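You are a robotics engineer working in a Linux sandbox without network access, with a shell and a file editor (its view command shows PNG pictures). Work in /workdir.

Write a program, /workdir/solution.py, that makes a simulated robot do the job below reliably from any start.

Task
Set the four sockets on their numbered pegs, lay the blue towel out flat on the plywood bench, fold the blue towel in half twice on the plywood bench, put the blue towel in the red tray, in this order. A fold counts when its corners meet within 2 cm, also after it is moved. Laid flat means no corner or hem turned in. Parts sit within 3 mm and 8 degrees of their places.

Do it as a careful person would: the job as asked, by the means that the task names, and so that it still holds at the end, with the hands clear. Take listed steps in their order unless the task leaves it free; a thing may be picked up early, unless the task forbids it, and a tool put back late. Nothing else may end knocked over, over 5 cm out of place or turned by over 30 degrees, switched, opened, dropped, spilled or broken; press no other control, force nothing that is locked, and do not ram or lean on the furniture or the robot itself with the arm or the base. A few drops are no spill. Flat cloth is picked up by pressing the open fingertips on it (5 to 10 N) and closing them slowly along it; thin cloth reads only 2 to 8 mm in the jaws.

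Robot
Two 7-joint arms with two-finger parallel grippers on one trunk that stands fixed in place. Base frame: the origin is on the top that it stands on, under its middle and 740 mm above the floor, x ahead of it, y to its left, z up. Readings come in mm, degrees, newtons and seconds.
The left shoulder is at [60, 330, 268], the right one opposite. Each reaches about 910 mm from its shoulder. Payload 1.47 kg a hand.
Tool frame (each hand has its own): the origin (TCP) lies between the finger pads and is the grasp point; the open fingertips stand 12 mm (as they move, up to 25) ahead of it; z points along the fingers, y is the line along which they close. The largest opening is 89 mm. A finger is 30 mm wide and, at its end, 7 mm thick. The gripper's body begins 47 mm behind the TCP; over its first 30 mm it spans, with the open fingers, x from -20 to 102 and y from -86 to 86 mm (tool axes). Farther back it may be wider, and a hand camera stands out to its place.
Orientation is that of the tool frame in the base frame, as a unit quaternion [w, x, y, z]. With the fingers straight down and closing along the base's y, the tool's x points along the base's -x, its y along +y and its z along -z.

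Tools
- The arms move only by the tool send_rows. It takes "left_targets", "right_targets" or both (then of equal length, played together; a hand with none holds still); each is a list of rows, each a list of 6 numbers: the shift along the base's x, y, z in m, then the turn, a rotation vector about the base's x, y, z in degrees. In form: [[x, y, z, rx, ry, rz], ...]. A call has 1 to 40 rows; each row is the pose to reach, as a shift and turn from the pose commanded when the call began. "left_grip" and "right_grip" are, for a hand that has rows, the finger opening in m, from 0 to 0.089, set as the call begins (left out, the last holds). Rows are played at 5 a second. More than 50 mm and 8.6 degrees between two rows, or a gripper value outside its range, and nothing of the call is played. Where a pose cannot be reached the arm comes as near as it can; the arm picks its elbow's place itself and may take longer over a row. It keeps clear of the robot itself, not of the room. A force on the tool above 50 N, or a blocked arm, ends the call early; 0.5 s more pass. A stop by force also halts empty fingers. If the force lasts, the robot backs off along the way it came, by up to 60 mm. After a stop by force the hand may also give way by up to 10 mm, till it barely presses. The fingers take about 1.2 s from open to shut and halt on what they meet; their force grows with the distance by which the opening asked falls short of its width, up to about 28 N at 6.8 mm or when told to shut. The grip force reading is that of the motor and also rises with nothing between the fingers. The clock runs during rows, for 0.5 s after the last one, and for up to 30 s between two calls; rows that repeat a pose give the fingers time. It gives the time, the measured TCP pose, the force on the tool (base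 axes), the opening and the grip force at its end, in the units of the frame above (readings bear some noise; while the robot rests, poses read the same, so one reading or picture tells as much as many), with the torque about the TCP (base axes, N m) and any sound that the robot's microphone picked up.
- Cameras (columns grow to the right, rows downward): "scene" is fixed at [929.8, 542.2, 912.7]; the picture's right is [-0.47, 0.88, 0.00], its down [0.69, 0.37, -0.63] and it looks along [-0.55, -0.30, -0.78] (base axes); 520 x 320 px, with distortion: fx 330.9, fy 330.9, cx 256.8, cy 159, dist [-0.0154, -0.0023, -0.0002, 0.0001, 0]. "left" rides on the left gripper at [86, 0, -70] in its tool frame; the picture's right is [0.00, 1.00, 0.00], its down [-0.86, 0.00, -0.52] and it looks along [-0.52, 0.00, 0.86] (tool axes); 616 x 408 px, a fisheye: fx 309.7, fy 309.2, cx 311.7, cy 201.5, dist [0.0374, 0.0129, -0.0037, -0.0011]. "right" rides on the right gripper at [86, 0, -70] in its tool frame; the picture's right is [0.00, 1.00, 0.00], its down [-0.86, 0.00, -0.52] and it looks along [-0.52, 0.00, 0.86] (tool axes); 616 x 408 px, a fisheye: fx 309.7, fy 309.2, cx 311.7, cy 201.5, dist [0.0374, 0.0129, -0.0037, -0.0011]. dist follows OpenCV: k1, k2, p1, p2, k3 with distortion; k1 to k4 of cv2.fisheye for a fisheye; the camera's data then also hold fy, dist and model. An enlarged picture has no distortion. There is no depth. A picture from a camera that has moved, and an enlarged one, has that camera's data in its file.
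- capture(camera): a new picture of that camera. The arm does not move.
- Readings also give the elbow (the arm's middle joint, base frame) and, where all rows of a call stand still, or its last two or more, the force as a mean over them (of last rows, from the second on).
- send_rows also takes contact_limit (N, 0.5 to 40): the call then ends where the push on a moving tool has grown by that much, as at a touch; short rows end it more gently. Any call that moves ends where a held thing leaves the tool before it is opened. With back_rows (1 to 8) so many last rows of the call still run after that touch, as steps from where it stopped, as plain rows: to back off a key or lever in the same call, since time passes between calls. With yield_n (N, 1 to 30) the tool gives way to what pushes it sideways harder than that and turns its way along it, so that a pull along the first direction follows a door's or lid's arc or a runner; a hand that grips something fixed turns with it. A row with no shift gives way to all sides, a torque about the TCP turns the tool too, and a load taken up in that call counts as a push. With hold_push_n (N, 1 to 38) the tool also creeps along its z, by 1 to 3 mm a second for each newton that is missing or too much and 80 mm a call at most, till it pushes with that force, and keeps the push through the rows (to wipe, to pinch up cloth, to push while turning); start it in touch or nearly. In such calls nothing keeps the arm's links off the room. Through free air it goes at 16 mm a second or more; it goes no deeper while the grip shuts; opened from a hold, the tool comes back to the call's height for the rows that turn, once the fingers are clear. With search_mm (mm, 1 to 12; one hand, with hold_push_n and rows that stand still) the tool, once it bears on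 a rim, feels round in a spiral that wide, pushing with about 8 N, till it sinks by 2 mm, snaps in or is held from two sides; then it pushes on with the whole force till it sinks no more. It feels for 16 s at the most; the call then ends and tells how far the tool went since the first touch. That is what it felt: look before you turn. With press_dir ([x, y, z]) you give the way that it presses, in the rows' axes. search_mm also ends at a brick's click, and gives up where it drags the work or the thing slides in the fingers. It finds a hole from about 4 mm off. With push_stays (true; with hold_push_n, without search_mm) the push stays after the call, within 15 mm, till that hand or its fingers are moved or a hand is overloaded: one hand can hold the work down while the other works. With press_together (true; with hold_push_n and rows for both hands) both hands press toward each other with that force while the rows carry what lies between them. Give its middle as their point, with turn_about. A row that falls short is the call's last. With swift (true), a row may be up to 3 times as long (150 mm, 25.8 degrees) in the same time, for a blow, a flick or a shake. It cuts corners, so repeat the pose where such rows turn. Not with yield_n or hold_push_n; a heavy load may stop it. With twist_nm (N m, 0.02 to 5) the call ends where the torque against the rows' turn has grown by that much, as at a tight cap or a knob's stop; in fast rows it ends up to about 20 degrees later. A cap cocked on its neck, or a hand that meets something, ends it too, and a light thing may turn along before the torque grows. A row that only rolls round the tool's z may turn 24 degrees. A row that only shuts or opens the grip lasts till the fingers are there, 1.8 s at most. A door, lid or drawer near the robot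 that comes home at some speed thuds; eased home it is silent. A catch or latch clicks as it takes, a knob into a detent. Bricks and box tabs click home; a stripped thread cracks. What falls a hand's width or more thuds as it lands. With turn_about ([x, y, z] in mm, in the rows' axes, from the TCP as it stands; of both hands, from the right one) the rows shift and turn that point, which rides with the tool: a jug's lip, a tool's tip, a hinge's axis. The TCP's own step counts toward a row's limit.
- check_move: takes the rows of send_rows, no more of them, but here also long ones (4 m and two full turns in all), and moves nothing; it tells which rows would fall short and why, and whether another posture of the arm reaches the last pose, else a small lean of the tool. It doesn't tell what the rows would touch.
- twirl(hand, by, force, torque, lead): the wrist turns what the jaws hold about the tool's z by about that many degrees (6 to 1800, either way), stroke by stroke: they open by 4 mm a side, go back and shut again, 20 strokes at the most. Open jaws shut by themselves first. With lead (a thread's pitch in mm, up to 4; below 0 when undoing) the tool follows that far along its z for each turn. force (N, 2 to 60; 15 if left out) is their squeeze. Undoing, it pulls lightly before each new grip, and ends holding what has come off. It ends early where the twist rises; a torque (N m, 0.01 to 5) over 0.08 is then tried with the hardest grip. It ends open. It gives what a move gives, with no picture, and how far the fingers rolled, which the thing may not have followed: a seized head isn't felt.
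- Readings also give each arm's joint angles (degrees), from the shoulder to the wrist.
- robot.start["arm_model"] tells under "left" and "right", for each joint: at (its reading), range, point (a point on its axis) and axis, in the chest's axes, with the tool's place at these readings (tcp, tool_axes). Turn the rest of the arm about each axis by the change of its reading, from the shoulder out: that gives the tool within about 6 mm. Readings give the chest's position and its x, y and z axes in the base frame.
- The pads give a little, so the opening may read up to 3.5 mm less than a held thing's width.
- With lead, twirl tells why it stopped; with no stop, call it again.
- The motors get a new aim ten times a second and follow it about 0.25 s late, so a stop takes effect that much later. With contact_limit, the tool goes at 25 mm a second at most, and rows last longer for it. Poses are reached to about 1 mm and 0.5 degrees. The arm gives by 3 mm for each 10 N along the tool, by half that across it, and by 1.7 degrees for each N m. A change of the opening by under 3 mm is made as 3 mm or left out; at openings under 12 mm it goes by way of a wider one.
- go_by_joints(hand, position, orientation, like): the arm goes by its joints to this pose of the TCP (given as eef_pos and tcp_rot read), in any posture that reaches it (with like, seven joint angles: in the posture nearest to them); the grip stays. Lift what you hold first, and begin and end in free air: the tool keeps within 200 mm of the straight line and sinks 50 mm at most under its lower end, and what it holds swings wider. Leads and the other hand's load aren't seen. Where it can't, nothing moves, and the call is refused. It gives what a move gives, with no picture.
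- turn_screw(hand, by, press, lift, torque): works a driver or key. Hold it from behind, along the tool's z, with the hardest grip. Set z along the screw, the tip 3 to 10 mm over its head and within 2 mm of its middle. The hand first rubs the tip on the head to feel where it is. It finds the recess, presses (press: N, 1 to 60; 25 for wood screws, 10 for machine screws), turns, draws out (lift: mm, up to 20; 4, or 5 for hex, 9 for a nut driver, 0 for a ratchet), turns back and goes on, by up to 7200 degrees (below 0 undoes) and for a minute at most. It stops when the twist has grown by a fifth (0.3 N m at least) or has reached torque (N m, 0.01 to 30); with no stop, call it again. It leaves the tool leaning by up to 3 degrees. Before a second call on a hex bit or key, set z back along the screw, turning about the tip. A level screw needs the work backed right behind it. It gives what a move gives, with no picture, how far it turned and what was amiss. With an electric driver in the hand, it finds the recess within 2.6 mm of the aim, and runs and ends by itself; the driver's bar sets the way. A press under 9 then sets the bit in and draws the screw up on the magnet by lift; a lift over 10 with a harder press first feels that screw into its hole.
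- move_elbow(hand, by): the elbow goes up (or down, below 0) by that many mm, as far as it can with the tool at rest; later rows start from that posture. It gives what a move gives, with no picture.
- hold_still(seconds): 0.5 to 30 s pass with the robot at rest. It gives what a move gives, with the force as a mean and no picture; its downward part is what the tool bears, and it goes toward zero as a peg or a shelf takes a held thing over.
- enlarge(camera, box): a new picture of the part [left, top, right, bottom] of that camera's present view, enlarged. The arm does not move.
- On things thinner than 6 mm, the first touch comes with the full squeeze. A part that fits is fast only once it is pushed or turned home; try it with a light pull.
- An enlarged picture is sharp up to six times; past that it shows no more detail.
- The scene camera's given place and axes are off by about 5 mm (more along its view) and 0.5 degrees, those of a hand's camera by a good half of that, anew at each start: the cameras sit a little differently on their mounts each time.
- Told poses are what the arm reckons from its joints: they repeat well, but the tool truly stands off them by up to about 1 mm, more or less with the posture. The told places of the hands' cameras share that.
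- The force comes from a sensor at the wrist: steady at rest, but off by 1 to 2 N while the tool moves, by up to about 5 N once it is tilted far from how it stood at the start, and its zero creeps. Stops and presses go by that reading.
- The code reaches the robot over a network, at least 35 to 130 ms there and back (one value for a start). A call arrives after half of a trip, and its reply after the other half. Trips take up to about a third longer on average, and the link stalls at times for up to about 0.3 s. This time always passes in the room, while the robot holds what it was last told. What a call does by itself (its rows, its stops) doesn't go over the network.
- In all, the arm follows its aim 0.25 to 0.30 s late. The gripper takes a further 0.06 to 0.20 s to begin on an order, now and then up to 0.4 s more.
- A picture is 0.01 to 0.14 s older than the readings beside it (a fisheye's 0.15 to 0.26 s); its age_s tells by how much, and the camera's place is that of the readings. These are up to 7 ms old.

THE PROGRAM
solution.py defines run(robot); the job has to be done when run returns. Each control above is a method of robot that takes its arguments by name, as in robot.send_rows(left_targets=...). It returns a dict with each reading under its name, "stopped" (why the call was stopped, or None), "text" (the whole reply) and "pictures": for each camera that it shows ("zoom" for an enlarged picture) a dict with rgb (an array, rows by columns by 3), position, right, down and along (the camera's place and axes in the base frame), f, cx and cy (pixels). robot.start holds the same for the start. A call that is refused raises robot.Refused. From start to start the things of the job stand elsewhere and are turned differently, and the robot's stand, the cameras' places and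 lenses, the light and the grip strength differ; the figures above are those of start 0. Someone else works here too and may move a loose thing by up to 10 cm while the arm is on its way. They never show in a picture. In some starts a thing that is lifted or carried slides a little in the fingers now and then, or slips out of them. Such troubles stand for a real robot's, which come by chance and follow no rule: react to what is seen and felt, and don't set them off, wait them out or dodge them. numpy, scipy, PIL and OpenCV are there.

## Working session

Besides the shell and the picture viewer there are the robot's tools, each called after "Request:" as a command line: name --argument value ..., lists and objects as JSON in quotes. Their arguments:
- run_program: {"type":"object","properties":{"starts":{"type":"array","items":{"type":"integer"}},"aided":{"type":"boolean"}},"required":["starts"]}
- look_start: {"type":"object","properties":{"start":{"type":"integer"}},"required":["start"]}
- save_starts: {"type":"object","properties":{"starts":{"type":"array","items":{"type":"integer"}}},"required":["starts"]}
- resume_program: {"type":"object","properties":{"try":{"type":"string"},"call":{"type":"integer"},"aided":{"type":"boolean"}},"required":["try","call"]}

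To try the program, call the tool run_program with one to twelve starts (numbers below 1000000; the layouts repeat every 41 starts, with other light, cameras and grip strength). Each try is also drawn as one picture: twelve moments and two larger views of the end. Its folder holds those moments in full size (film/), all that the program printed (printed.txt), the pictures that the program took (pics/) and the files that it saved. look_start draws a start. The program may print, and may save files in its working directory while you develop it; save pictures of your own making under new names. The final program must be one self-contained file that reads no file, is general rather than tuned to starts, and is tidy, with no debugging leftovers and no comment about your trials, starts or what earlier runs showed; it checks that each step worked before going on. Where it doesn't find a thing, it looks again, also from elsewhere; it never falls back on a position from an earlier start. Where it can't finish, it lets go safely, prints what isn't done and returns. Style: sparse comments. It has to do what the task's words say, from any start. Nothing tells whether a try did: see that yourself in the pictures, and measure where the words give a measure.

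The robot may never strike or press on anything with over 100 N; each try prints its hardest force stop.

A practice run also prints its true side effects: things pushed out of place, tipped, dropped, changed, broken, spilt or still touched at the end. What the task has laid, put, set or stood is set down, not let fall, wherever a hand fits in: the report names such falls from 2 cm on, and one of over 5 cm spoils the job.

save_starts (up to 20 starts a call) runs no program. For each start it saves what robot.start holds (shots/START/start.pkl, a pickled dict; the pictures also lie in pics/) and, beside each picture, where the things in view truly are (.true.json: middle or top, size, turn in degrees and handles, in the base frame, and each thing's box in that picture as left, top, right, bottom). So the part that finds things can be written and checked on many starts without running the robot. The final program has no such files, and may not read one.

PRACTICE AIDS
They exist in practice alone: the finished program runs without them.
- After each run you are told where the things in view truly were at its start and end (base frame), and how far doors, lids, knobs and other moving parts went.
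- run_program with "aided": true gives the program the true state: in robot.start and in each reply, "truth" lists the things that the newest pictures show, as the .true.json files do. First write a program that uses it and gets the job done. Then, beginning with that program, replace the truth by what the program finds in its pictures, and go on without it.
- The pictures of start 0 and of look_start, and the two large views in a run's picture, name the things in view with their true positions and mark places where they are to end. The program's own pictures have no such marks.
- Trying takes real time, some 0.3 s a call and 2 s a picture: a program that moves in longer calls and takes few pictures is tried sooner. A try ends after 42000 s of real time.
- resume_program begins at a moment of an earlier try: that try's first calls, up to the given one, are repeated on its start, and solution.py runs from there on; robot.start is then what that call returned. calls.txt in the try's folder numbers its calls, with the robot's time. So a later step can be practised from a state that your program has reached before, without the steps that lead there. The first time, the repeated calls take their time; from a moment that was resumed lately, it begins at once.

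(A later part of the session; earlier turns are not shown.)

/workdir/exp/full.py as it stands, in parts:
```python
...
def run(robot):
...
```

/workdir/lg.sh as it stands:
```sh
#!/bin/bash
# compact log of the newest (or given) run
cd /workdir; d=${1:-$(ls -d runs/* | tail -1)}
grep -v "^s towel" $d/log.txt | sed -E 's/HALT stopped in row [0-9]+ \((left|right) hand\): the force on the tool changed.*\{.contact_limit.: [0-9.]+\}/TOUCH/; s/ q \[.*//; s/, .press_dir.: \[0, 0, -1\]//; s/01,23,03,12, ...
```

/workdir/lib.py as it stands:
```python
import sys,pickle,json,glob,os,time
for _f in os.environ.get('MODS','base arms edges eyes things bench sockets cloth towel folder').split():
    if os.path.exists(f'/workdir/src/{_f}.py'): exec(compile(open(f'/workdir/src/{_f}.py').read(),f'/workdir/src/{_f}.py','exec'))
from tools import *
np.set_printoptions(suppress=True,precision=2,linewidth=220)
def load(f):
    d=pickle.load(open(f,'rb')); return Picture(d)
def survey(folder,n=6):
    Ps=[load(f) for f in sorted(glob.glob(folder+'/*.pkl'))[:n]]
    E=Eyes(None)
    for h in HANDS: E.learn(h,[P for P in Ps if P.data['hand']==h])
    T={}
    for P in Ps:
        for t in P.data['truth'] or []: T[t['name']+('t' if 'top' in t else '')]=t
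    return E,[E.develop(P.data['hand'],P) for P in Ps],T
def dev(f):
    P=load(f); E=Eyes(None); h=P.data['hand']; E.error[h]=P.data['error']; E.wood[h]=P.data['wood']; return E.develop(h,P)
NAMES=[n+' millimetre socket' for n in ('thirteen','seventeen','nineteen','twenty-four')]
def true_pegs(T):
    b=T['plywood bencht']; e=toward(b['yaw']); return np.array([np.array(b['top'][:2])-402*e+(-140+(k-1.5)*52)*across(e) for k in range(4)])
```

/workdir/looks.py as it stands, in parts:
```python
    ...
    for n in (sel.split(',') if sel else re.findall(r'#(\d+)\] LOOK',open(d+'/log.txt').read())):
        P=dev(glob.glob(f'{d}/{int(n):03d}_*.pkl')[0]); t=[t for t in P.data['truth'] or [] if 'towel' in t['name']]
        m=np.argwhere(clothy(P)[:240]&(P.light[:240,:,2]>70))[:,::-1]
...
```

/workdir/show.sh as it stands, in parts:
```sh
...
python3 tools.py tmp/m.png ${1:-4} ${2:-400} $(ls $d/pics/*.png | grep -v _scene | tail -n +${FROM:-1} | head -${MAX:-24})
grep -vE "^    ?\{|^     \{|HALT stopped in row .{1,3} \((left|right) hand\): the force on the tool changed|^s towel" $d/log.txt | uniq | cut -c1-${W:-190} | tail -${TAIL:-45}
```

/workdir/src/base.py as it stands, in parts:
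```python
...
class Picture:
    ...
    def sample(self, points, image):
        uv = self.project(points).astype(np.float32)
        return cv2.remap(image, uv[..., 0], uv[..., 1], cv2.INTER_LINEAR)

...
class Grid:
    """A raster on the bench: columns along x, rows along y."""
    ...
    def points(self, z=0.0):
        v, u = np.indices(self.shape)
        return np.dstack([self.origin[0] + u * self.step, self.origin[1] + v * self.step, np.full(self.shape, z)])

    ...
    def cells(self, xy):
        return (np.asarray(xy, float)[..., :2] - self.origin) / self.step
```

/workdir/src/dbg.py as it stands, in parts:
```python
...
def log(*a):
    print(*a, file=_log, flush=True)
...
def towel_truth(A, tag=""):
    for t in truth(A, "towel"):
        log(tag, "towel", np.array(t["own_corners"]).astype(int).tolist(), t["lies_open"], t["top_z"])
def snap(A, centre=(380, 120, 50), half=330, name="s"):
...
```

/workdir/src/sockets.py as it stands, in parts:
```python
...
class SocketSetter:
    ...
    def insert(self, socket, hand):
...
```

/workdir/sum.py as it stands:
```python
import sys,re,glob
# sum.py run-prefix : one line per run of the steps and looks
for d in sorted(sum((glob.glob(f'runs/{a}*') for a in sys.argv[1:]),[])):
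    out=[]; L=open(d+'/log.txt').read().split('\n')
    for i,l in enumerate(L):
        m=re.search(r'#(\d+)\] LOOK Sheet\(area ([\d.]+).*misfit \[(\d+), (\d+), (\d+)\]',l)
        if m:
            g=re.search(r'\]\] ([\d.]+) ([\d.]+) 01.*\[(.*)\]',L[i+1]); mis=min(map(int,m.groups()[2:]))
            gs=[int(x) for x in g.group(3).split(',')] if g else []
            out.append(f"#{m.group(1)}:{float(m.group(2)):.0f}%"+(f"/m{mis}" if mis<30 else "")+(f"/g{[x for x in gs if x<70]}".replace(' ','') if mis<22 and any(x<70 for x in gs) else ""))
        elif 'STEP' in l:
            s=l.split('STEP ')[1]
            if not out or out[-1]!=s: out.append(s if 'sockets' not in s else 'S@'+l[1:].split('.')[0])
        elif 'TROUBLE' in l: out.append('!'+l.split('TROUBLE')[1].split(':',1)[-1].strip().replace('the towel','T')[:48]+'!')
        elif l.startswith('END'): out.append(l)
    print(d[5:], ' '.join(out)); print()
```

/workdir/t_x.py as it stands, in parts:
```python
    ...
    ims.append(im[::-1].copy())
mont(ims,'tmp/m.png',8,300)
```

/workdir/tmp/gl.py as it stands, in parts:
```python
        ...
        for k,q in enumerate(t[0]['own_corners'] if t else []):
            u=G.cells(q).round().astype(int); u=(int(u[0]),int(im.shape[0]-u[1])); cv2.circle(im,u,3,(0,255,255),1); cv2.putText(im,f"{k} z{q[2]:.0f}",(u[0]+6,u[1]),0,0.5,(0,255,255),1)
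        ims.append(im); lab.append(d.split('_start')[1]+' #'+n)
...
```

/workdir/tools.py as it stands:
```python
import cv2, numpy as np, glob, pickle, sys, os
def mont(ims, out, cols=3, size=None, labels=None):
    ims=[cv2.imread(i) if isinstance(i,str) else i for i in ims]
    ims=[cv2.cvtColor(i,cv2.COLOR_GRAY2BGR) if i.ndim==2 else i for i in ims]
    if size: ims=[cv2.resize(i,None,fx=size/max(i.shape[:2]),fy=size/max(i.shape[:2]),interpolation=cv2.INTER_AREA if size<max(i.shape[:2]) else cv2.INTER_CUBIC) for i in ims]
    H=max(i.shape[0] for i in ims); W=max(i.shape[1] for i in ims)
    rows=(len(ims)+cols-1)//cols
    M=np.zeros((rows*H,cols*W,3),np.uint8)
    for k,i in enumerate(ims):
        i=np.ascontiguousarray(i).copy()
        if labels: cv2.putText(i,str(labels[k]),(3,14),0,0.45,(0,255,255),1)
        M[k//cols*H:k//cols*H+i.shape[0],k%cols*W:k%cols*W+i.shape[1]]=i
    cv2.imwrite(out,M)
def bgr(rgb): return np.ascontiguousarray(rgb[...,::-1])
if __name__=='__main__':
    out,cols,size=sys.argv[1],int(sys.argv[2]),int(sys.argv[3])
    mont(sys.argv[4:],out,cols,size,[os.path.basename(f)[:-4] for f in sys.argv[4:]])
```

Request:
run_program --starts '[3,7,21,2,0,1,13,6,38,12,17,26]' --aided true

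```text
start 3: the program ran to its end; ended at 653 s after 372 calls; force stops 0; side effects: none; picture: runs/065_start3/film.png
truly, at the start (base frame, mm): thirteen millimetre socket middle [334.0, -87.0, 19.0], turned -30.0 degrees; seventeen millimetre socket middle [231.0, 64.0, 19.0], turned 93.0 degrees; nineteen millimetre socket middle [351.0, 40.0, 19.0], turned 35.0 degrees; twenty-four millimetre socket middle [140.0, -26.0, 19.0], turned 165.0 degrees; blue towel middle [390.0, 137.0, 18.0], its own corners [[348.0, 77.0, 3.0], [497.0, 156.0, 1.0], [451.0, 201.0, 21.0], [238.0, 85.0, 1.0]], 24% lying open; plywood bench top [318.0, 247.0, 0.0], turned 45.0 degrees; red tray top [616.0, 393.0, 4.0], turned 26.0 degrees; red tray middle [616.0, 393.0, 15.0], turned 26.0 degrees
truly, at the end (base frame, mm): thirteen millimetre socket middle [189.0, -191.0, 31.0], turned -45.0 degrees; seventeen millimetre socket middle [151.0, -154.0, 31.0], turned 135.0 degrees; nineteen millimetre socket middle [114.0, -117.0, 31.0], turned 44.0 degrees; twenty-four millimetre socket middle [77.0, -80.0, 31.0], turned -135.0 degrees; blue towel middle [357.0, 283.0, 11.0], its own corners [[354.0, 31.0, 6.0], [312.0, 438.0, 3.0], [387.0, 471.0, 7.0], [295.0, 159.0, 1.0]], 35% lying open; plywood bench top [318.0, 247.0, 0.0], turned 45.0 degrees; red tray top [616.0, 393.0, 4.0], turned 26.0 degrees; red tray middle [616.0, 393.0, 15.0], turned 26.0 degrees
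TROUBLE late

start 7: the program ran to its end; ended at 659 s after 419 calls; force stops 0; side effects: none; picture: runs/065_start7/film.png
truly, at the start (base frame, mm): thirteen millimetre socket middle [75.0, 16.0, 19.0], turned 43.0 degrees; seventeen millimetre socket middle [285.0, -185.0, 19.0], turned -86.0 degrees; nineteen millimetre socket middle [129.0, 147.0, 19.0], turned 145.0 degrees; twenty-four millimetre socket middle [236.0, -88.0, 19.0], turned -150.0 degrees; blue towel middle [381.0, 144.0, 16.0], its own corners [[342.0, 88.0, 1.0], [489.0, 168.0, 1.0], [450.0, 202.0, 24.0], [233.0, 94.0, 1.0]], 26% lying open; plywood bench top [318.0, 247.0, 0.0], turned 45.0 degrees; red tray top [602.0, 400.0, 4.0], turned 60.0 degrees; red tray middle [602.0, 400.0, 15.0], turned 60.0 degrees
truly, at the end (base frame, mm): thirteen millimetre socket middle [189.0, -191.0, 31.0], turned 45.0 degrees; seventeen millimetre socket middle [152.0, -154.0, 31.0], turned -46.0 degrees; nineteen millimetre socket middle [115.0, -117.0, 31.0], turned -138.0 degrees; twenty-four millimetre socket middle [78.0, -81.0, 31.0], turned -135.0 degrees; blue towel middle [318.0, 118.0, 7.0], its own corners [[495.0, 2.0, 6.0], [337.0, 325.0, 11.0], [370.0, 210.0, 1.0], [235.0, -127.0, 12.0]], 56% lying open; plywood bench top [318.0, 247.0, 0.0], turned 45.0 degrees; red tray top [602.0, 400.0, 4.0], turned 60.0 degrees; red tray middle [602.0, 400.0, 15.0], turned 60.0 degrees
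TROUBLE late

start 21: the program ran to its end; ended at 634 s after 366 calls; force stops 0; side effects: none; picture: runs/065_start21/film.png
truly, at the start (base frame, mm): thirteen millimetre socket middle [201.0, -143.0, 19.0], turned -180.0 degrees; seventeen millimetre socket middle [111.0, -35.0, 19.0], turned -163.0 degrees; nineteen millimetre socket middle [179.0, -80.0, 19.0], turned 21.0 degrees; twenty-four millimetre socket middle [3.0, -168.0, 19.0], turned 146.0 degrees; blue towel middle [233.0, 107.0, 15.0], its own corners [[260.0, 45.0, 1.0], [274.0, 206.0, 1.0], [219.0, 193.0, 26.0], [201.0, -44.0, 1.0]], 26% lying open; plywood bench top [150.0, 100.0, 0.0], turned 90.0 degrees; red tray top [193.0, 534.0, 4.0], turned 83.0 degrees
truly, at the end (base frame, mm): thirteen millimetre socket middle [368.0, -302.0, 31.0], turned -179.0 degrees; seventeen millimetre socket middle [316.0, -302.0, 31.0], turned 179.0 degrees; nineteen millimetre socket middle [265.0, -302.0, 31.0], turned -1.0 degrees; twenty-four millimetre socket middle [212.0, -302.0, 31.0], turned 177.0 degrees; blue towel middle [282.0, -2.0, 3.0], its own corners [[454.0, -201.0, 1.0], [384.0, 236.0, 1.0], [109.0, 187.0, 2.0], [206.0, -218.0, 1.0]], 93% lying open; plywood bench top [150.0, 100.0, 0.0], turned 90.0 degrees; red tray top [193.0, 534.0, 4.0], turned 83.0 degrees; red tray middle [193.0, 534.0, 15.0], turned 83.0 degrees
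TROUBLE late

start 2: the program ran to its end; ended at 651 s after 417 calls; force stops 0; side effects: none; picture: runs/065_start2/film.png
truly, at the start (base frame, mm): thirteen millimetre socket middle [350.0, 121.0, 19.0], turned 144.0 degrees; seventeen millimetre socket middle [129.0, 98.0, 19.0], turned 173.0 degrees; nineteen millimetre socket middle [217.0, -82.0, 19.0], turned 142.0 degrees; twenty-four millimetre socket middle [267.0, -21.0, 19.0], turned 171.0 degrees; blue towel middle [246.0, -216.0, 15.0], its own corners [[253.0, -162.0, 1.0], [166.0, -295.0, 1.0], [230.0, -305.0, 19.0], [325.0, -88.0, 1.0]], 26% lying open; plywood bench top [300.0, -250.0, 0.0], turned -90.0 degrees; red tray top [208.0, -663.0, 4.0], turned -92.0 degrees; red tray middle [208.0, -663.0, 15.0], turned -92.0 degrees
truly, at the end (base frame, mm): thirteen millimetre socket middle [82.0, 152.0, 31.0], turned 90.0 degrees; seventeen millimetre socket middle [134.0, 152.0, 31.0], turned -179.0 degrees; nineteen millimetre socket middle [186.0, 152.0, 31.0], turned 179.0 degrees; twenty-four millimetre socket middle [238.0, 152.0, 31.0], turned -179.0 degrees; blue towel middle [398.0, -290.0, 19.0], its own corners [[425.0, -272.0, 7.0], [408.0, -244.0, 2.0], [326.0, -251.0, 12.0], [350.0, -307.0, 1.0]], 16% lying open; plywood bench top [300.0, -250.0, 0.0], turned -90.0 degrees; red tray top [208.0, -663.0, 4.0], turned -92.0 degrees; red tray middle [208.0, -663.0, 15.0], turned -92.0 degrees
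TROUBLE late

start 0: the program ran to its end; ended at 794 s after 444 calls; force stops 0; side effects: shop towel on the floor; picture: runs/065_start0/film.png
truly, at the start (base frame, mm): thirteen millimetre socket middle [221.0, 5.0, 19.0], turned 171.0 degrees; seventeen millimetre socket middle [188.0, -43.0, 19.0], turned -121.0 degrees; nineteen millimetre socket middle [294.0, -32.0, 19.0], turned 137.0 degrees; twenty-four millimetre socket middle [128.0, 136.0, 19.0], turned -59.0 degrees; blue towel middle [443.0, 139.0, 16.0], its own corners [[408.0, 83.0, 1.0], [549.0, 162.0, 1.0], [514.0, 208.0, 23.0], [303.0, 75.0, 1.0]], 28% lying open; plywood bench top [318.0, 247.0, 0.0], turned 45.0 degrees; red tray top [542.0, 450.0, 4.0], turned 56.0 degrees; red tray middle [542.0, 450.0, 15.0], turned 56.0 degrees
truly, at the end (base frame, mm): thirteen millimetre socket middle [188.0, -191.0, 31.0], turned 135.0 degrees; seventeen millimetre socket middle [152.0, -154.0, 31.0], turned -134.0 degrees; nineteen millimetre socket middle [115.0, -117.0, 31.0], turned 135.0 degrees; twenty-four millimetre socket middle [78.0, -81.0, 31.0], turned 47.0 degrees; blue towel middle [329.0, -153.0, -727.0], its own corners [[312.0, -336.0, -739.0], [305.0, 22.0, -734.0], [269.0, -70.0, -738.0], [339.0, -325.0, -739.0]], 32% lying open; plywood bench top [318.0, 247.0, 0.0], turned 45.0 degrees; red tray top [542.0, 450.0, 4.0], turned 56.0 degrees; red tray middle [542.0, 450.0, 15.0], turned 56.0 degrees
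TROUBLE late

start 1: the program ran to its end; ended at 657 s after 411 calls; force stops 0; side effects: none; picture: runs/065_start1/film.png
truly, at the start (base frame, mm): thirteen millimetre socket middle [214.0, 53.0, 19.0], turned 105.0 degrees; seventeen millimetre socket middle [307.0, 3.0, 19.0], turned -24.0 degrees; nineteen millimetre socket middle [269.0, -128.0, 19.0], turned 45.0 degrees; twenty-four millimetre socket middle [165.0, 97.0, 19.0], turned -89.0 degrees; blue towel middle [378.0, 228.0, 15.0], its own corners [[322.0, 214.0, 1.0], [474.0, 193.0, 1.0], [456.0, 256.0, 13.0], [237.0, 257.0, 1.0]], 25% lying open; plywood bench top [318.0, 247.0, 0.0], turned 45.0 degrees; red tray top [630.0, 457.0, 4.0], turned 27.0 degrees; red tray middle [630.0, 457.0, 15.0], turned 27.0 degrees
truly, at the end (base frame, mm): thirteen millimetre socket middle [188.0, -191.0, 31.0], turned 135.0 degrees; seventeen millimetre socket middle [151.0, -154.0, 31.0], turned -45.0 degrees; nineteen millimetre socket middle [115.0, -117.0, 31.0], turned 45.0 degrees; twenty-four millimetre socket middle [78.0, -80.0, 31.0], turned -45.0 degrees; blue towel middle [363.0, 63.0, 2.0], its own corners [[123.0, -9.0, 1.0], [399.0, 323.0, 10.0], [600.0, 122.0, 1.0], [346.0, -180.0, 10.0]], 96% lying open; plywood bench top [318.0, 247.0, 0.0], turned 45.0 degrees; red tray top [630.0, 457.0, 4.0], turned 27.0 degrees; red tray middle [630.0, 457.0, 15.0], turned 27.0 degrees
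TROUBLE late

start 13: the program ran to its end; ended at 476 s after 689 calls; force stops 0; side effects: none; picture: runs/065_start13/film.png
truly, at the start (base frame, mm): thirteen millimetre socket middle [444.0, -233.0, 19.0], turned 101.0 degrees; seventeen millimetre socket middle [431.0, -165.0, 19.0], turned -53.0 degrees; nineteen millimetre socket middle [367.0, -175.0, 19.0], turned -102.0 degrees; twenty-four millimetre socket middle [262.0, -132.0, 19.0], turned -151.0 degrees; blue towel middle [294.0, 134.0, 15.0], its own corners [[261.0, 77.0, 2.0], [385.0, 172.0, 1.0], [333.0, 204.0, 15.0], [176.0, 36.0, 1.0]], 25% lying open; plywood bench top [150.0, 100.0, 0.0], turned 90.0 degrees; red tray top [254.0, 539.0, 4.0], turned 78.0 degrees; red tray middle [254.0, 539.0, 15.0], turned 78.0 degrees
truly, at the end (base frame, mm): seventeen millimetre socket middle [316.0, -302.0, 31.0], turned -94.0 degrees; nineteen millimetre socket middle [264.0, -302.0, 31.0], turned -89.0 degrees; twenty-four millimetre socket middle [212.0, -302.0, 31.0], turned -179.0 degrees; blue towel middle [311.0, -239.0, 20.0], its own corners [[260.0, -286.0, 37.0], [243.0, -33.0, 4.0], [304.0, -191.0, 1.0], [317.0, -429.0, 1.0]], 37% lying open; plywood bench top [150.0, 100.0, 0.0], turned 90.0 degrees; red tray top [254.0, 539.0, 4.0], turned 78.0 degrees; red tray middle [254.0, 539.0, 15.0], turned 78.0 degrees
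TROUBLE the towel is not laid out and folded

start 6: the program ran to its end; ended at 642 s after 383 calls; force stops 0; side effects: none; picture: runs/065_start6/film.png
truly, at the start (base frame, mm): thirteen millimetre socket middle [365.0, -336.0, 19.0], turned 96.0 degrees; seventeen millimetre socket middle [238.0, -214.0, 19.0], turned -151.0 degrees; nineteen millimetre socket middle [218.0, -300.0, 19.0], turned 18.0 degrees; twenty-four millimetre socket middle [442.0, -166.0, 19.0], turned -63.0 degrees; blue towel middle [300.0, 21.0, 16.0], its own corners [[304.0, -41.0, 1.0], [362.0, 112.0, 1.0], [295.0, 125.0, 24.0], [248.0, -133.0, 1.0]], 25% lying open; plywood bench top [150.0, 0.0, 0.0], turned 90.0 degrees; red tray top [308.0, 428.0, 4.0], turned 98.0 degrees
truly, at the end (base frame, mm): thirteen millimetre socket middle [369.0, -402.0, 31.0], turned 90.0 degrees; seventeen millimetre socket middle [317.0, -402.0, 31.0], turned 180.0 degrees; nineteen millimetre socket middle [265.0, -402.0, 31.0], turned 0.0 degrees; twenty-four millimetre socket middle [213.0, -402.0, 31.0], turned -90.0 degrees; blue towel middle [332.0, 1.0, 2.0], its own corners [[187.0, 216.0, 9.0], [206.0, -212.0, 12.0], [474.0, -225.0, 6.0], [473.0, 224.0, 5.0]], 96% lying open; plywood bench top [150.0, 0.0, 0.0], turned 90.0 degrees; red tray top [308.0, 428.0, 4.0], turned 98.0 degrees; red tray middle [308.0, 428.0, 15.0], turned 98.0 degrees
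TROUBLE late

start 38: the program ran to its end; ended at 663 s after 396 calls; force stops 0; side effects: none; picture: runs/065_start38/film.png
truly, at the start (base frame, mm): thirteen millimetre socket middle [116.0, -76.0, 19.0], turned -174.0 degrees; seventeen millimetre socket middle [322.0, -5.0, 19.0], turned 149.0 degrees; nineteen millimetre socket middle [364.0, 129.0, 19.0], turned 113.0 degrees; twenty-four millimetre socket middle [214.0, -84.0, 19.0], turned -21.0 degrees; blue towel middle [248.0, -260.0, 16.0], its own corners [[258.0, -214.0, 1.0], [170.0, -339.0, 1.0], [242.0, -360.0, 14.0], [343.0, -119.0, 1.0]], 27% lying open; plywood bench top [300.0, -250.0, 0.0], turned -90.0 degrees; red tray top [216.0, -684.0, 4.0], turned -114.0 degrees
truly, at the end (base frame, mm): thirteen millimetre socket middle [82.0, 152.0, 31.0], turned 91.0 degrees; seventeen millimetre socket middle [134.0, 152.0, 31.0], turned 90.0 degrees; nineteen millimetre socket middle [186.0, 152.0, 31.0], turned 91.0 degrees; twenty-four millimetre socket middle [238.0, 152.0, 31.0], turned 1.0 degrees; blue towel middle [333.0, -94.0, 3.0], its own corners [[318.0, 172.0, 1.0], [124.0, -219.0, 1.0], [341.0, -336.0, 1.0], [546.0, 24.0, 4.0]], 92% lying open; plywood bench top [300.0, -250.0, 0.0], turned -90.0 degrees; red tray top [216.0, -684.0, 4.0], turned -114.0 degrees; red tray middle [216.0, -684.0, 15.0], turned -114.0 degrees
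TROUBLE late

start 12: the program ran to its end; ended at 661 s after 390 calls; force stops 0; side effects: none; picture: runs/065_start12/film.png
truly, at the start (base frame, mm): thirteen millimetre socket middle [83.0, 152.0, 19.0], turned -66.0 degrees; seventeen millimetre socket middle [284.0, 19.0, 19.0], turned 42.0 degrees; nineteen millimetre socket middle [172.0, -24.0, 19.0], turned 4.0 degrees; twenty-four millimetre socket middle [104.0, -234.0, 19.0], turned -85.0 degrees; blue towel middle [453.0, 164.0, 20.0], its own corners [[422.0, 130.0, 1.0], [567.0, 170.0, 1.0], [521.0, 231.0, 13.0], [301.0, 167.0, 1.0]], 26% lying open; plywood bench top [318.0, 247.0, 0.0], turned 45.0 degrees; red tray top [655.0, 463.0, 4.0], turned 50.0 degrees; red tray middle [655.0, 463.0, 15.0], turned 50.0 degrees
truly, at the end (base frame, mm): thirteen millimetre socket middle [189.0, -191.0, 31.0], turned 45.0 degrees; seventeen millimetre socket middle [151.0, -154.0, 31.0], turned 46.0 degrees; nineteen millimetre socket middle [115.0, -117.0, 31.0], turned 45.0 degrees; twenty-four millimetre socket middle [78.0, -81.0, 31.0], turned -134.0 degrees; blue towel middle [350.0, 91.0, 2.0], its own corners [[341.0, 354.0, 8.0], [158.0, -7.0, 1.0], [374.0, -166.0, 3.0], [535.0, 176.0, 7.0]], 95% lying open; plywood bench top [318.0, 247.0, 0.0], turned 45.0 degrees; red tray top [655.0, 463.0, 4.0], turned 50.0 degrees; red tray middle [655.0, 463.0, 15.0], turned 50.0 degrees
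TROUBLE late

start 17: the program ran to its end; ended at 666 s after 384 calls; force stops 0; side effects: none; picture: runs/065_start17/film.png
truly, at the start (base frame, mm): thirteen millimetre socket middle [343.0, -196.0, 19.0], turned -128.0 degrees; seventeen millimetre socket middle [368.0, -134.0, 19.0], turned 174.0 degrees; nineteen millimetre socket middle [84.0, -220.0, 19.0], turned 65.0 degrees; twenty-four millimetre socket middle [267.0, -134.0, 19.0], turned -107.0 degrees; blue towel middle [312.0, 106.0, 16.0], its own corners [[297.0, 49.0, 1.0], [398.0, 173.0, 1.0], [345.0, 195.0, 23.0], [218.0, 18.0, 1.0]], 24% lying open; plywood bench top [150.0, 100.0, 0.0], turned 90.0 degrees; red tray top [301.0, 484.0, 4.0], turned 102.0 degrees
truly, at the end (base frame, mm): thirteen millimetre socket middle [368.0, -302.0, 31.0], turned 179.0 degrees; seventeen millimetre socket middle [317.0, -302.0, 31.0], turned -180.0 degrees; nineteen millimetre socket middle [265.0, -302.0, 31.0], turned 0.0 degrees; twenty-four millimetre socket middle [213.0, -302.0, 31.0], turned -90.0 degrees; blue towel middle [392.0, 24.0, 7.0], its own corners [[450.0, -159.0, 22.0], [305.0, 97.0, 1.0], [378.0, 274.0, 1.0], [371.0, -116.0, 1.0]], 37% lying open; plywood bench top [150.0, 100.0, 0.0], turned 90.0 degrees; red tray top [301.0, 484.0, 4.0], turned 102.0 degrees; red tray middle [301.0, 484.0, 15.0], turned 102.0 degrees
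TROUBLE late

start 26: the program ran to its end; ended at 807 s after 463 calls; force stops 0; side effects: none; picture: runs/065_start26/film.png
truly, at the start (base frame, mm): thirteen millimetre socket middle [246.0, -100.0, 19.0], turned -169.0 degrees; seventeen millimetre socket middle [337.0, -109.0, 19.0], turned 137.0 degrees; nineteen millimetre socket middle [386.0, -59.0, 19.0], turned -32.0 degrees; twenty-four millimetre socket middle [237.0, -263.0, 19.0], turned -83.0 degrees; blue towel middle [383.0, 191.0, 23.0], its own corners [[370.0, 143.0, 1.0], [486.0, 238.0, 1.0], [435.0, 260.0, 23.0], [237.0, 141.0, 1.0]], 25% lying open; plywood bench top [318.0, 247.0, 0.0], turned 45.0 degrees; red tray top [639.0, 459.0, 4.0], turned 40.0 degrees; red tray middle [639.0, 459.0, 15.0], turned 40.0 degrees
truly, at the end (base frame, mm): thirteen millimetre socket middle [188.0, -191.0, 31.0], turned -134.0 degrees; seventeen millimetre socket middle [152.0, -154.0, 31.0], turned 135.0 degrees; nineteen millimetre socket middle [115.0, -117.0, 31.0], turned -45.0 degrees; twenty-four millimetre socket middle [78.0, -81.0, 31.0], turned -135.0 degrees; blue towel middle [382.0, 58.0, 3.0], its own corners [[312.0, -157.0, 1.0], [599.0, 144.0, 1.0], [394.0, 327.0, 8.0], [150.0, -41.0, 11.0]], 88% lying open; plywood bench top [318.0, 247.0, 0.0], turned 45.0 degrees; red tray top [639.0, 459.0, 4.0], turned 40.0 degrees; red tray middle [639.0, 459.0, 15.0], turned 40.0 degrees
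TROUBLE late
```

```bash
cd /workdir && python3 sum.py 065 | cut -c1-620
```

```text
065_start0 S@123 #26:28% gather trail take_peak #39:58% gather trail !no two corners were found! #51:50% gather trail !T slipped! !T slipped! !end late! END 794.0

065_start1 S@158 #33:25% gather trail take_peak #41:89% spread #44:96%/m27 spread #47:95%/m23 spread #50:96%/m22 spread #53:96%/m23 spread #56:96%/m29 spread !end late! END 656.6

065_start12 S@130 #26:26% gather trail take_peak #33:63% spread #36:92% spread #39:94% spread #42:95% spread #45:94% spread #48:95% spread #51:96% spread !end late! END 660.9

065_start13 S@106 #26:25% gather !the pinch is empty! #28:26% gather trail !no two corners were found! #40:4% gather !T is out of reach! !there is no view of T! !there is no view of T! !there is no view of T! !there is no view of T! !there is no view of T! !there is no view of T! !there is no view of T! !there is no view of T! !there is no view of T! !there is no view of T! !there is no view of T! !there is no view of T! !there is no view of T! !there is no view of T! !there is no view of T! !there is no view of T! !there is no view of T! !there is no view of T! !there is no view of T! !there is no view of T! !th

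065_start17 S@110 #26:24% gather trail !no two corners were found! #39:29% gather trail !a move was cut short: stopped in row 10 (right h! !a move was cut short: stopped in row 10 (right h! #48:30% gather trail take_peak !T is not in sight! !T is not in sight! !end late! END 665.5

065_start2 S@147 #33:26% gather trail !T does not lie as expected! !T does not lie as expected! #37:14% gather trail !T is not in sight! !T is not in sight! #40:14% gather trail !T is not in sight! !T is not in sight! #43:14% gather trail !T is not in sight! !T is not in sight! #46:13% gather trail !T is not in sight! !T is not in sight! #49:13% gather trail !T is not in sight! !T is not in sight! #52:16% gather trail !T is not in sight! !T is not in sight! #55:16% gather trail !T is not in sight! !T is not in sight! #58:13% gather trail !T is out of reach! !T is out of reach! #60:13% gather trail !T is not in si

065_start21 S@172 #30:25% gather trail !no two corners were found! #43:40% gather trail take_peak !end late! END 633.8

065_start26 S@127 #29:24% gather trail take_peak #40:61% gather trail !no two corners were found! #53:19% gather trail take_peak !end late! END 807.1

065_start3 S@149 #31:24% gather trail !no two corners were found! #43:34% gather trail !no two corners were found! !end late! END 652.9

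065_start38 S@115 #26:26% gather trail !a move was cut short: stopped in row 20 (right h! !a move was cut short: stopped in row 20 (right h! #28:18% gather trail take_peak #42:88% spread #45:84% spread #48:91% spread #51:90% spread !end late! END 663.3

065_start6 S@112 #26:24% gather trail take_peak #38:87% spread #41:96% spread #44:97%/m16 spread #47:95% spread #50:94%/m27 spread !end late! END 641.9

065_start7 S@179 #30:26% gather trail take_peak #38:90% spread #41:97%/m25 spread #44:96% spread !T slipped! #47:25% gather trail take_peak !end late! END 659.4
```

```bash
cd /workdir && G="STEP|peek|PEEK|hoist|hems|TROUBLE|LOOK" TAIL=48 W=230 ./lg.sh runs/065_start3; echo; G="STEP|peek|PEEK|hoist|hems|TROUBLE|LOOK" TAIL=400 W=230 ./lg.sh runs/065_start17 | head -60
```

```text
[173.8 #31 cpu0.0] hems -> (Hem([514. 186.] -117 free 80), Hem([239. 59.] -1 free 198), Hem([239. 59.] 62 free 109))
[173.8 #31] STEP gather
[188.0 #32] STEP trail
[205.8 #33 cpu0.2] peek -> (Sheet(area 34.0 box 447x146 hid 117 ([260. -83.] a46 f21) ([375. 349.] a89 f1) ([262. 350.] a89 f1) ([194. 77.] a110 f13)), (Tip([260. -83.] a46 f21), Tip([194. 77.] a110 f13)))
 PEEK T [[265, -79, 12], [331, 239, 11], [368, 370, 188], [204, 84, 1]] 0.29 206.0 [325, 379, 174, 223, 493, 201]
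[205.8 #33 cpu0.0] hems -> ()
[226.7 #34] STEP trail
[247.7 #35 cpu0.2] peek -> (Sheet(area 40.0 box 389x190 hid 246 ([ 244. -330.] a92 f1) ([ 362. -330.] a130 f14) ([ 396. -296.] a130 f14) ([340. 61.] a41 f21) ([ 196. -121.] a114 f15)), (Tip([340. 61.] a41 f21)))
 PEEK T [[383, -366, 212], [198, -102, 13], [337, 63, 3], [276, -246, 9]] 0.37 217.0 [379, 315, 259, 216, 479, 164]
[247.7 #35 cpu0.0] hems -> ()
[266.2 #36] STEP trail
[289.4 #37 cpu0.2] peek -> (Sheet(area 26.1 box 313x147 hid 122 ([378. 107.] a89 f2) ([346. 410.] a116 f8) ([264. 409.] a74 f5) ([248. 107.] a91 f11)), (Tip([378. 107.] a89 f2), Tip([248. 107.] a91 f11)))
 PEEK T [[326, 115, 2], [277, 375, 2], [359, 476, 199], [311, 111, 11]] 0.26 203.0 [265, 413, 18, 236, 413, 266]
[289.4 #37 cpu0.0] hems -> ()
[308.9 #38] STEP trail
[332.0 #39 cpu0.2] peek -> (Sheet(area 33.6 box 349x171 hid 192 ([ 256. -330.] a90 f3) ([ 358. -330.] a136 f13) ([ 421. -272.] a123 f10) ([314. 16.] a80 f7) ([234. -34.] a128 f14)), (Tip([314. 16.] a80 f7), Tip([234. -34.] a128 f1
 PEEK T [[328, -428, 134], [316, -50, 1], [316, 18, 4], [365, -357, 37]] 0.32 207.0 [401, 380, 126, 68, 465, 313]
[332.0 #39 cpu0.0] hems -> (Hem([314. 16.] -149 free 91), Hem([314. 16.] -69 free 299))
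[350.8 #40] STEP trail
[371.3 #41 cpu0.2] peek -> (Sheet(area 32.9 box 384x157 hid 129 ([329. -31.] a42 f28) ([382. 349.] a90 f6) ([267. 350.] a110 f8) ([238. 281.] a142 f24) ([227. 96.] a103 f9)), (Tip([329. -31.] a42 f28), Tip([238. 281.] a142 f24), T
 PEEK T [[330, -29, 16], [305, 223, 13], [372, 379, 165], [309, 89, 1]] 0.32 204.0 [253, 339, 121, 228, 436, 135]
[371.3 #41 cpu0.0] hems -> ()
[401.0 #42] TROUBLE in gather: no two corners were found
[413.9 #43] LOOK Sheet(area 34.5 box 428x173 hid 0 ([334. -29.] a31 f28) ([367. 400.] a63 f18) ([241. 287.] a104 f7) ([237. 94.] a105 f11)) misfit [153, 125, 121]
[413.9 #43 cpu0.0] hems -> (Hem([241. 287.] 32 free 104))
[413.9 #43] STEP gather
[424.9 #44] STEP trail
[442.9 #45 cpu0.2] peek -> (Sheet(area 20.5 box 293x121 hid 127 ([358. 57.] a47 f26) ([404. 323.] a115 f18) ([377. 350.] a117 f18) ([284. 350.] a87 f2) ([288. 161.] a141 f15)), (Tip([358. 57.] a47 f26), Tip([288. 161.] a141 f15)))
 PEEK T [[359, 55, 12], [310, 325, 1], [383, 397, 160], [375, 179, 1]] 0.22 211.0 [275, 270, 126, 189, 373, 160]
[442.9 #45 cpu0.0] hems -> ()
[470.5 #46] STEP trail
[494.0 #47 cpu0.2] peek -> (Sheet(area 34.2 box 367x193 hid 275 ([ 390. -307.] a93 f13) ([365. 37.] a58 f17) ([ 186. -126.] a132 f20) ([ 196. -175.] a131 f14) ([ 263. -330.] a92 f2)), (Tip([365. 37.] a58 f17)))
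 PEEK T [[376, -385, 206], [197, -101, 24], [369, 27, 1], [395, -333, -22]] 0.34 210.0 [382, 362, 235, 216, 460, 308]
[494.0 #47 cpu0.0] hems -> ()
[516.0 #48] STEP trail
[539.2 #49 cpu0.2] peek -> (Sheet(area 18.7 box 370x123 hid 255 ([423. 253.] a15 f27) ([274. -93.] a41 f31)), (Tip([274. -93.] a41 f31)))
 PEEK T [[275, -91, 6], [427, 273, 14], [554, 239, 181], [323, 39, 1]] 0.29 207.0 [395, 355, 139, 213, 466, 256]
[539.2 #49 cpu0.0] hems -> ()
[562.7 #50] STEP trail
[586.7 #51 cpu0.2] peek -> (Sheet(area 37.0 box 366x163 hid 191 ([ 360. -330.] a110 f18) ([ 383. -307.] a110 f18) ([364. 33.] a36 f23) ([219. -56.] a122 f10) ([ 226. -330.] a90 f2)), (Tip([364. 33.] a36 f23), Tip([219. -56.] a122 
 PEEK T [[382, -366, 221], [251, -98, 5], [357, 37, 1], [368, -315, 11]] 0.32 221.0 [368, 352, 217, 172, 460, 247]
[586.7 #51 cpu0.0] hems -> ()
[608.5 #52] STEP trail
[631.8 #53 cpu0.2] peek -> (Sheet(area 25.8 box 394x121 hid 100 ([344. 410.] a102 f4) ([249. 409.] a75 f8) ([284. 163.] a104 f15) ([355. 29.] a64 f20)), (Tip([284. 163.] a104 f15), Tip([355. 29.] a64 f20)))
 PEEK T [[357, 29, 8], [304, 442, 9], [377, 472, 194], [295, 159, 1]] 0.27 207.0 [416, 377, 144, 201, 481, 283]
[631.8 #53 cpu0.0] hems -> ()
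[648.8 #54] TROUBLE in gather: no two corners were found
TROUBLE end late

[110.1 #19] STEP sockets done
[135.5 #26] LOOK Sheet(area 23.8 box 234x192 hid 0 ([392. 64.] a116 f17) ([399. 138.] a176 f34) ([388. 222.] a82 f11) ([258. 179.] a127 f14) ([207. 100.] a125 f15) ([209. 15.] a105 f6)) misfit [188, 104, 55]
[135.5 #26 cpu0.0] hems -> (Hem([209. 15.] -17 free 97), Hem([209. 15.] 90 free 85))
[135.5 #26] STEP gather
[154.3 #27] STEP trail
[172.6 #28 cpu0.2] peek -> (Sheet(area 37.4 box 423x204 hid 411 ([ 577. -287.] a68 f23) ([ 590. -250.] a79 f20) ([376. -50.] a196 f45) ([328. -14.] a96 f17) ([272. -36.] a218 f56) ([226. -47.] a58 f21) ([ 274. -234.] a109 f11)), (
 PEEK T [[217, -47, 3], [432, -311, 2], [554, -376, 194], [289, -140, 1]] 0.42 207.0 [340, 404, 118, 237, 508, 223]
[172.6 #28 cpu0.0] hems -> ()
[189.2 #29] STEP trail
[210.5 #30 cpu0.2] peek -> (Sheet(area 33.9 box 381x145 hid 143 ([303. -21.] a65 f13) ([385. 350.] a88 f2) ([247. 350.] a93 f3)), (Tip([303. -21.] a65 f13)))
 PEEK T [[363, 407, 208], [307, 142, 1], [306, -22, 4], [294, 310, 1]] 0.3 209.0 [341, 332, 239, 164, 478, 169]
[210.5 #30 cpu0.0] hems -> ()
[233.0 #31] STEP trail
[255.6 #32 cpu0.2] peek -> (Sheet(area 19.1 box 367x131 hid 263 ([ 576. -278.] a22 f25) ([ 404. -120.] a131 f17) ([ 223. -171.] a47 f15)), (Tip([ 404. -120.] a131 f17), Tip([ 223. -171.] a47 f15)))
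 PEEK T [[222, -170, 5], [521, -383, 2], [585, -342, 189], [350, -199, 1]] 0.32 208.0 [367, 333, 131, 202, 442, 251]
[255.6 #32 cpu0.0] hems -> ()
[272.4 #33] STEP trail
[293.3 #34 cpu0.2] peek -> (Sheet(area 25.6 box 372x119 hid 106 ([291. -13.] a123 f21) ([332. -7.] a85 f11) ([397. 328.] a101 f16) ([375. 350.] a106 f20) ([299. 350.] a94 f4) ([227. 58.] a124 f19) ([249. 18.] a163 f31)), (Tip([291
 PEEK T [[347, 408, 195], [223, 56, 1], [329, 30, 1], [353, 334, 1]] 0.24 204.0 [421, 305, 208, 109, 425, 307]
[293.3 #34 cpu0.0] hems -> ()
[310.2 #35] STEP trail
[331.5 #36 cpu0.2] peek -> (Sheet(area 24.1 box 318x127 hid 158 ([ 430. -334.] a90 f13) ([371. -48.] a103 f11) ([261. -57.] a66 f11) ([ 311. -349.] a84 f3)), (Tip([371. -48.] a103 f11), Tip([261. -57.] a66 f11)))
 PEEK T [[258, -56, 1], [390, -378, 140], [421, -353, 165], [336, -146, 1]] 0.25 211.0 [375, 277, 119, 47, 376, 276]
[331.5 #36 cpu0.0] hems -> ()
[346.9 #37] TROUBLE in gather: no two corners were found
[370.4 #39] LOOK Sheet(area 29.3 box 404x135 hid 0 ([ 447. -414.] a101 f19) ([ 477. -387.] a94 f13) ([ 457. -325.] a142 f24) ([368. -42.] a105 f7) ([260. -51.] a72 f8) ([ 342. -329.] a198 f48) ([ 356. -374.] a145 f35) ([ 401. -403
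[370.4 #39 cpu0.0] hems -> (Hem([368. -42.] -177 free 101), Hem([368. -42.] -80 free 259), Hem([260. -51.] -63 free 67), Hem([260. -51.] 5 free 102))
[370.4 #39] STEP gather
[388.1 #40] STEP trail
[405.5 #41 cpu0.2] peek -> (Sheet(area 18.7 box 303x108 hid 110 ([302. 63.] a102 f6) ([367. 349.] a78 f4) ([278. 350.] a93 f4) ([233. 71.] a117 f11)), (Tip([302. 63.] a102 f6), Tip([233. 71.] a117 f11)))
 PEEK T [[359, 436, 190], [315, 130, 1], [289, 67, 1], [387, 358, 140]] 0.22 214.0 [362, 337, 97, 68, 420, 277]
[405.5 #41 cpu0.0] hems -> ()
[428.2 #42] STEP trail
[450.6 #43 cpu0.2] peek -> (Sheet(area 14.1 box 320x119 hid 264 ([ 554. -301.] a17 f24) ([ 428. -118.] a119 f14) ([ 383. -111.] a141 f24) ([ 276. -142.] a73 f14) ([ 291. -185.] a111 f18)), (Tip([ 428. -118.] a119 f14), Tip([ 383. 
 PEEK T [[379, -155, 1], [496, -364, 153], [522, -392, 139], [401, -131, 1]] 0.3 218.0 [284, 319, 33, 41, 309, 294]
[450.6 #43 cpu0.0] hems -> ()
[480.6 #44] STEP trail
[503.1 #45 cpu0.2] peek -> (Sheet(area 30.0 box 322x149 hid 172 ([339. 46.] a85 f5) ([375. 350.] a87 f5) ([235. 350.] a87 f3) ([198. 76.] a100 f11)), (Tip([339. 46.] a85 f5), Tip([198. 76.] a100 f11)))
 PEEK T [[278, 411, 102], [285, 96, 1], [341, 45, 1], [378, 360, 104]] 0.29 217.0 [331, 333, 112, 76, 385, 298]
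[503.1 #45 cpu0.0] hems -> ()
[530.6 #46] STEP trail
[537.2 #46] TROUBLE in trail: a move was cut short: stopped in row 10 (right hand): the held thing left the tool; the commanded pose is now the measured one
[537.2 #46] TROUBLE in gather: a move was cut short: stopped in row 10 (right hand): the held thing left the tool; the commanded pose is now the measured one
[551.4 #48] LOOK Sheet(area 30.5 box 330x188 hid 0 ([296. -40.] a80 f12) ([384. 261.] a71 f15) ([265. 306.] a128 f15) ([208. 291.] a86 f6) ([214. 8.] a135 f17)) misfit [143, 77, 59]
[551.4 #48] STEP gather
[565.7 #49] STEP trail
[585.3 #50 cpu0.2] peek -> (Sheet(area 19.4 box 268x126 hid 118 ([379. 349.] a91 f1) ([265. 349.] a89 f1) ([244. 168.] a123 f14) ([309. 89.] a84 f8)), (Tip([244. 168.] a123 f14), Tip([309. 89.] a84 f8)))
 PEEK T [[328, 121, 16], [365, 317, 37], [360, 430, 141], [271, 163, 1]] 0.22 204.0 [201, 314, 72, 154, 335, 184]
[585.3 #50 cpu0.0] hems -> (Hem([309. 89.] 74 free 262))
[601.4 #51] STEP trail
[622.8 #52 cpu0.2] peek -> (Sheet(area 15.4 box 308x123 hid 228 ([ 569. -284.] a24 f19) ([ 283. -147.] a82 f7)), (Tip([ 283. -147.] a82 f7)))
 PEEK T [[555, -356, 200], [400, -187, 1], [294, -147, 1], [570, -392, 92]] 0.25 218.0 [304, 380, 115, 113, 389, 281]
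[622.8 #52 cpu0.0] hems -> (Hem([ 283. -147.] -61 free 98), Hem([ 283. -147.] 20 free 90))
[642.5 #53 cpu0.1] hoist -> 407.10
[654.6 #53] STEP take_peak
[660.8 #54] TROUBLE in take_peak: the towel is not in sight
[660.8 #54] TROUBLE in gather: the towel is not in sight
TROUBLE end late
```

```bash
cd /workdir && cat > tmp/pk.py <<'EOF'
import sys,re; sys.path.insert(0,'/workdir')
from lib import *
# pk.py cols run[:n,n] ... : peeks, top-down, with true corners
ims=[];lab=[]; H=float(os.environ.get('H',200)); N=int(os.environ.get('N',99))
for spec in sys.argv[2:]:
    d,_,sel=spec.partition(':'); d='runs/'+d.replace('_','_start')
    for n in (sel.split(',') if sel else re.findall(r'#(\d+) cpu[\d.]+\] peek',open(d+'/log.txt').read())[:N]):
        P=dev(glob.glob(f'{d}/{int(n):03d}_*.pkl')[0]); t=[t for t in P.data['truth'] or [] if 'towel' in t['name']]
        G=Grid(P.data['tcp'][:2],H,H/160); im=bgr(P.sample(G.points(2),P.rgb))
        im=np.ascontiguousarray(im[::-1])
        for k,q in enumerate(t[0]['own_corners'] if t else []):
            u=G.cells(q).round().astype(int); u=(int(u[0]),int(im.shape[0]-u[1])); cv2.circle(im,u,3,(0,255,255),1); cv2.putText(im,f"{k} z{q[2]:.0f}",(u[0]+6,u[1]),0,0.5,(0,255,255),1)
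        ims.append(im); lab.append(d.split('_start')[1]+' #'+n)
cols=int(sys.argv[1]); mont(ims,'tmp/m.png',cols,1600//cols,lab)
EOF
sed -i 's/^import sys,re;/import sys,re,os;/' tmp/pk.py; N=5 python3 tmp/pk.py 5 065_3 065_17 065_13 065_21
```

```text
(no output)
```

View /workdir/tmp/m.png

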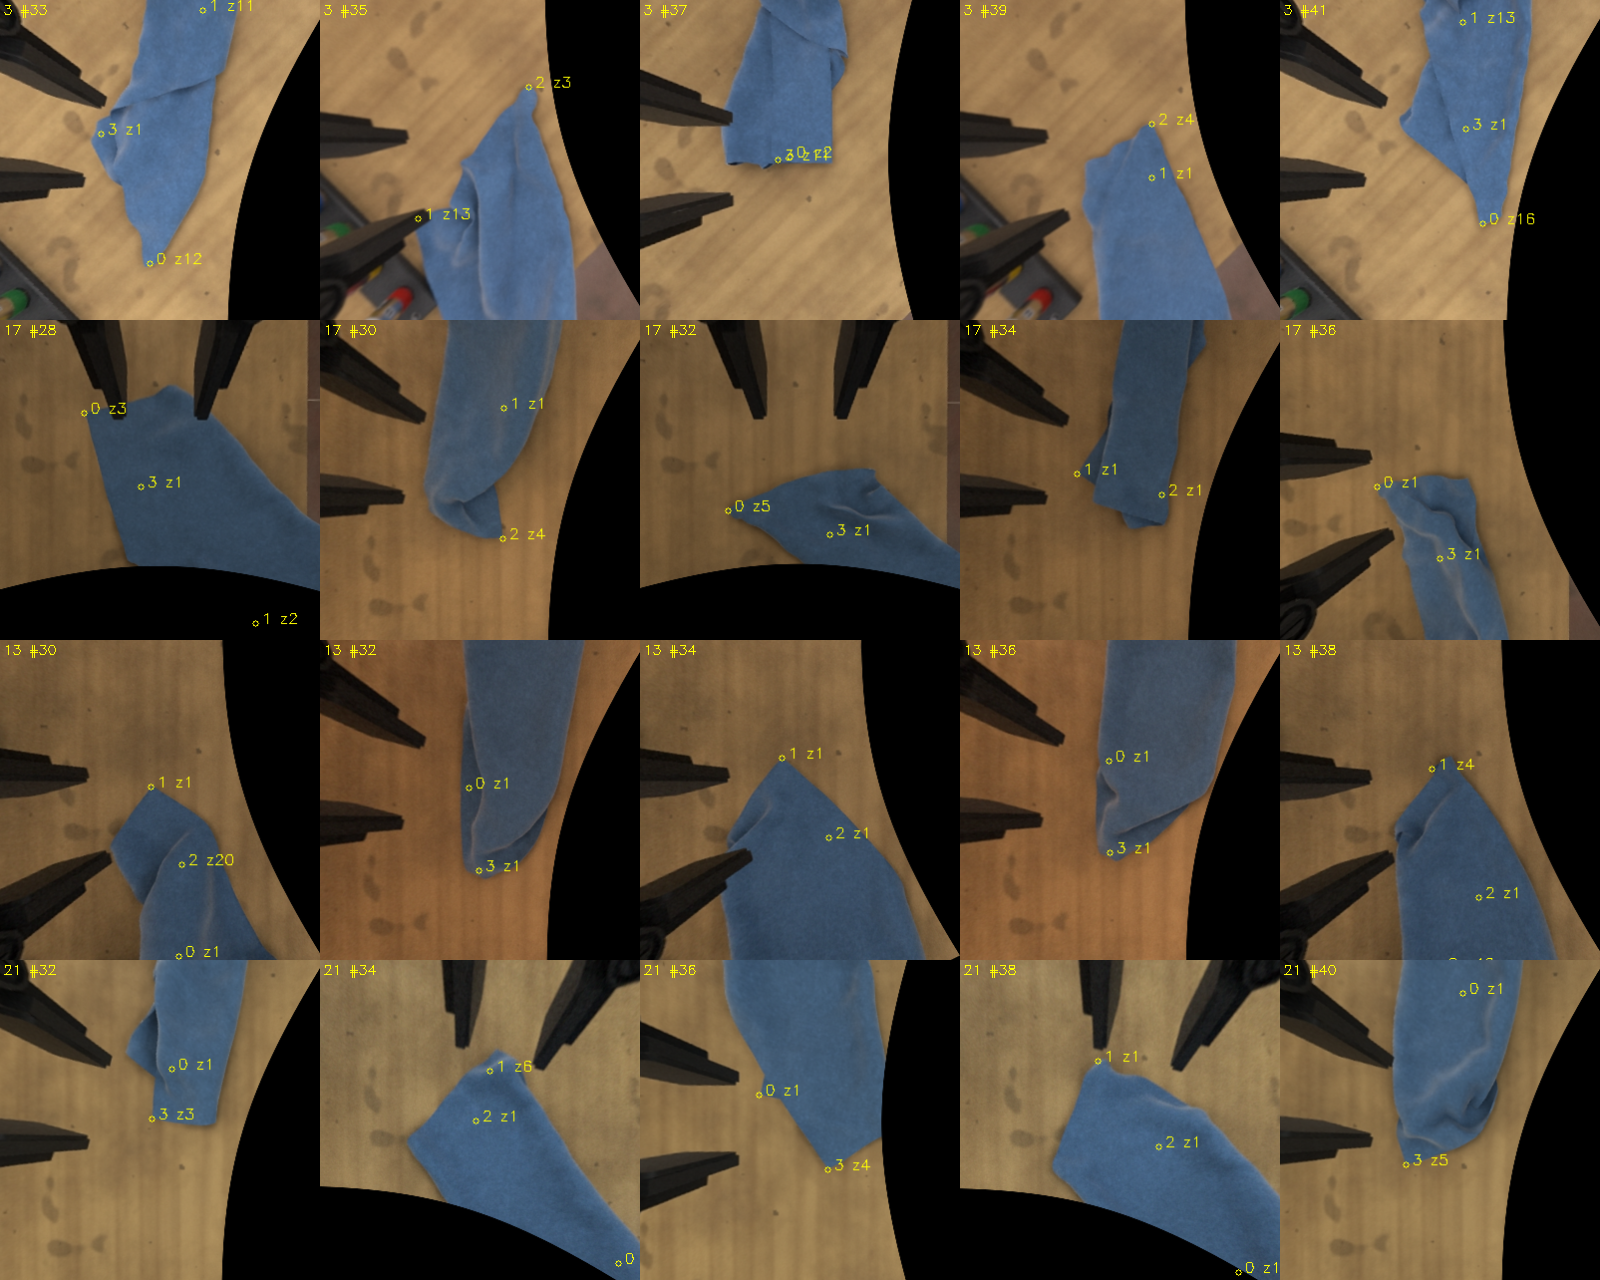

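```bash
cd /workdir && H=290 python3 looks.py 5 065_1:41,44,47,50,53 065_12:33,36,39,42,51 065_6:38,41,44,47,50 065_7:38,41,44 065_38:42,48
```

```text
(no output)
```

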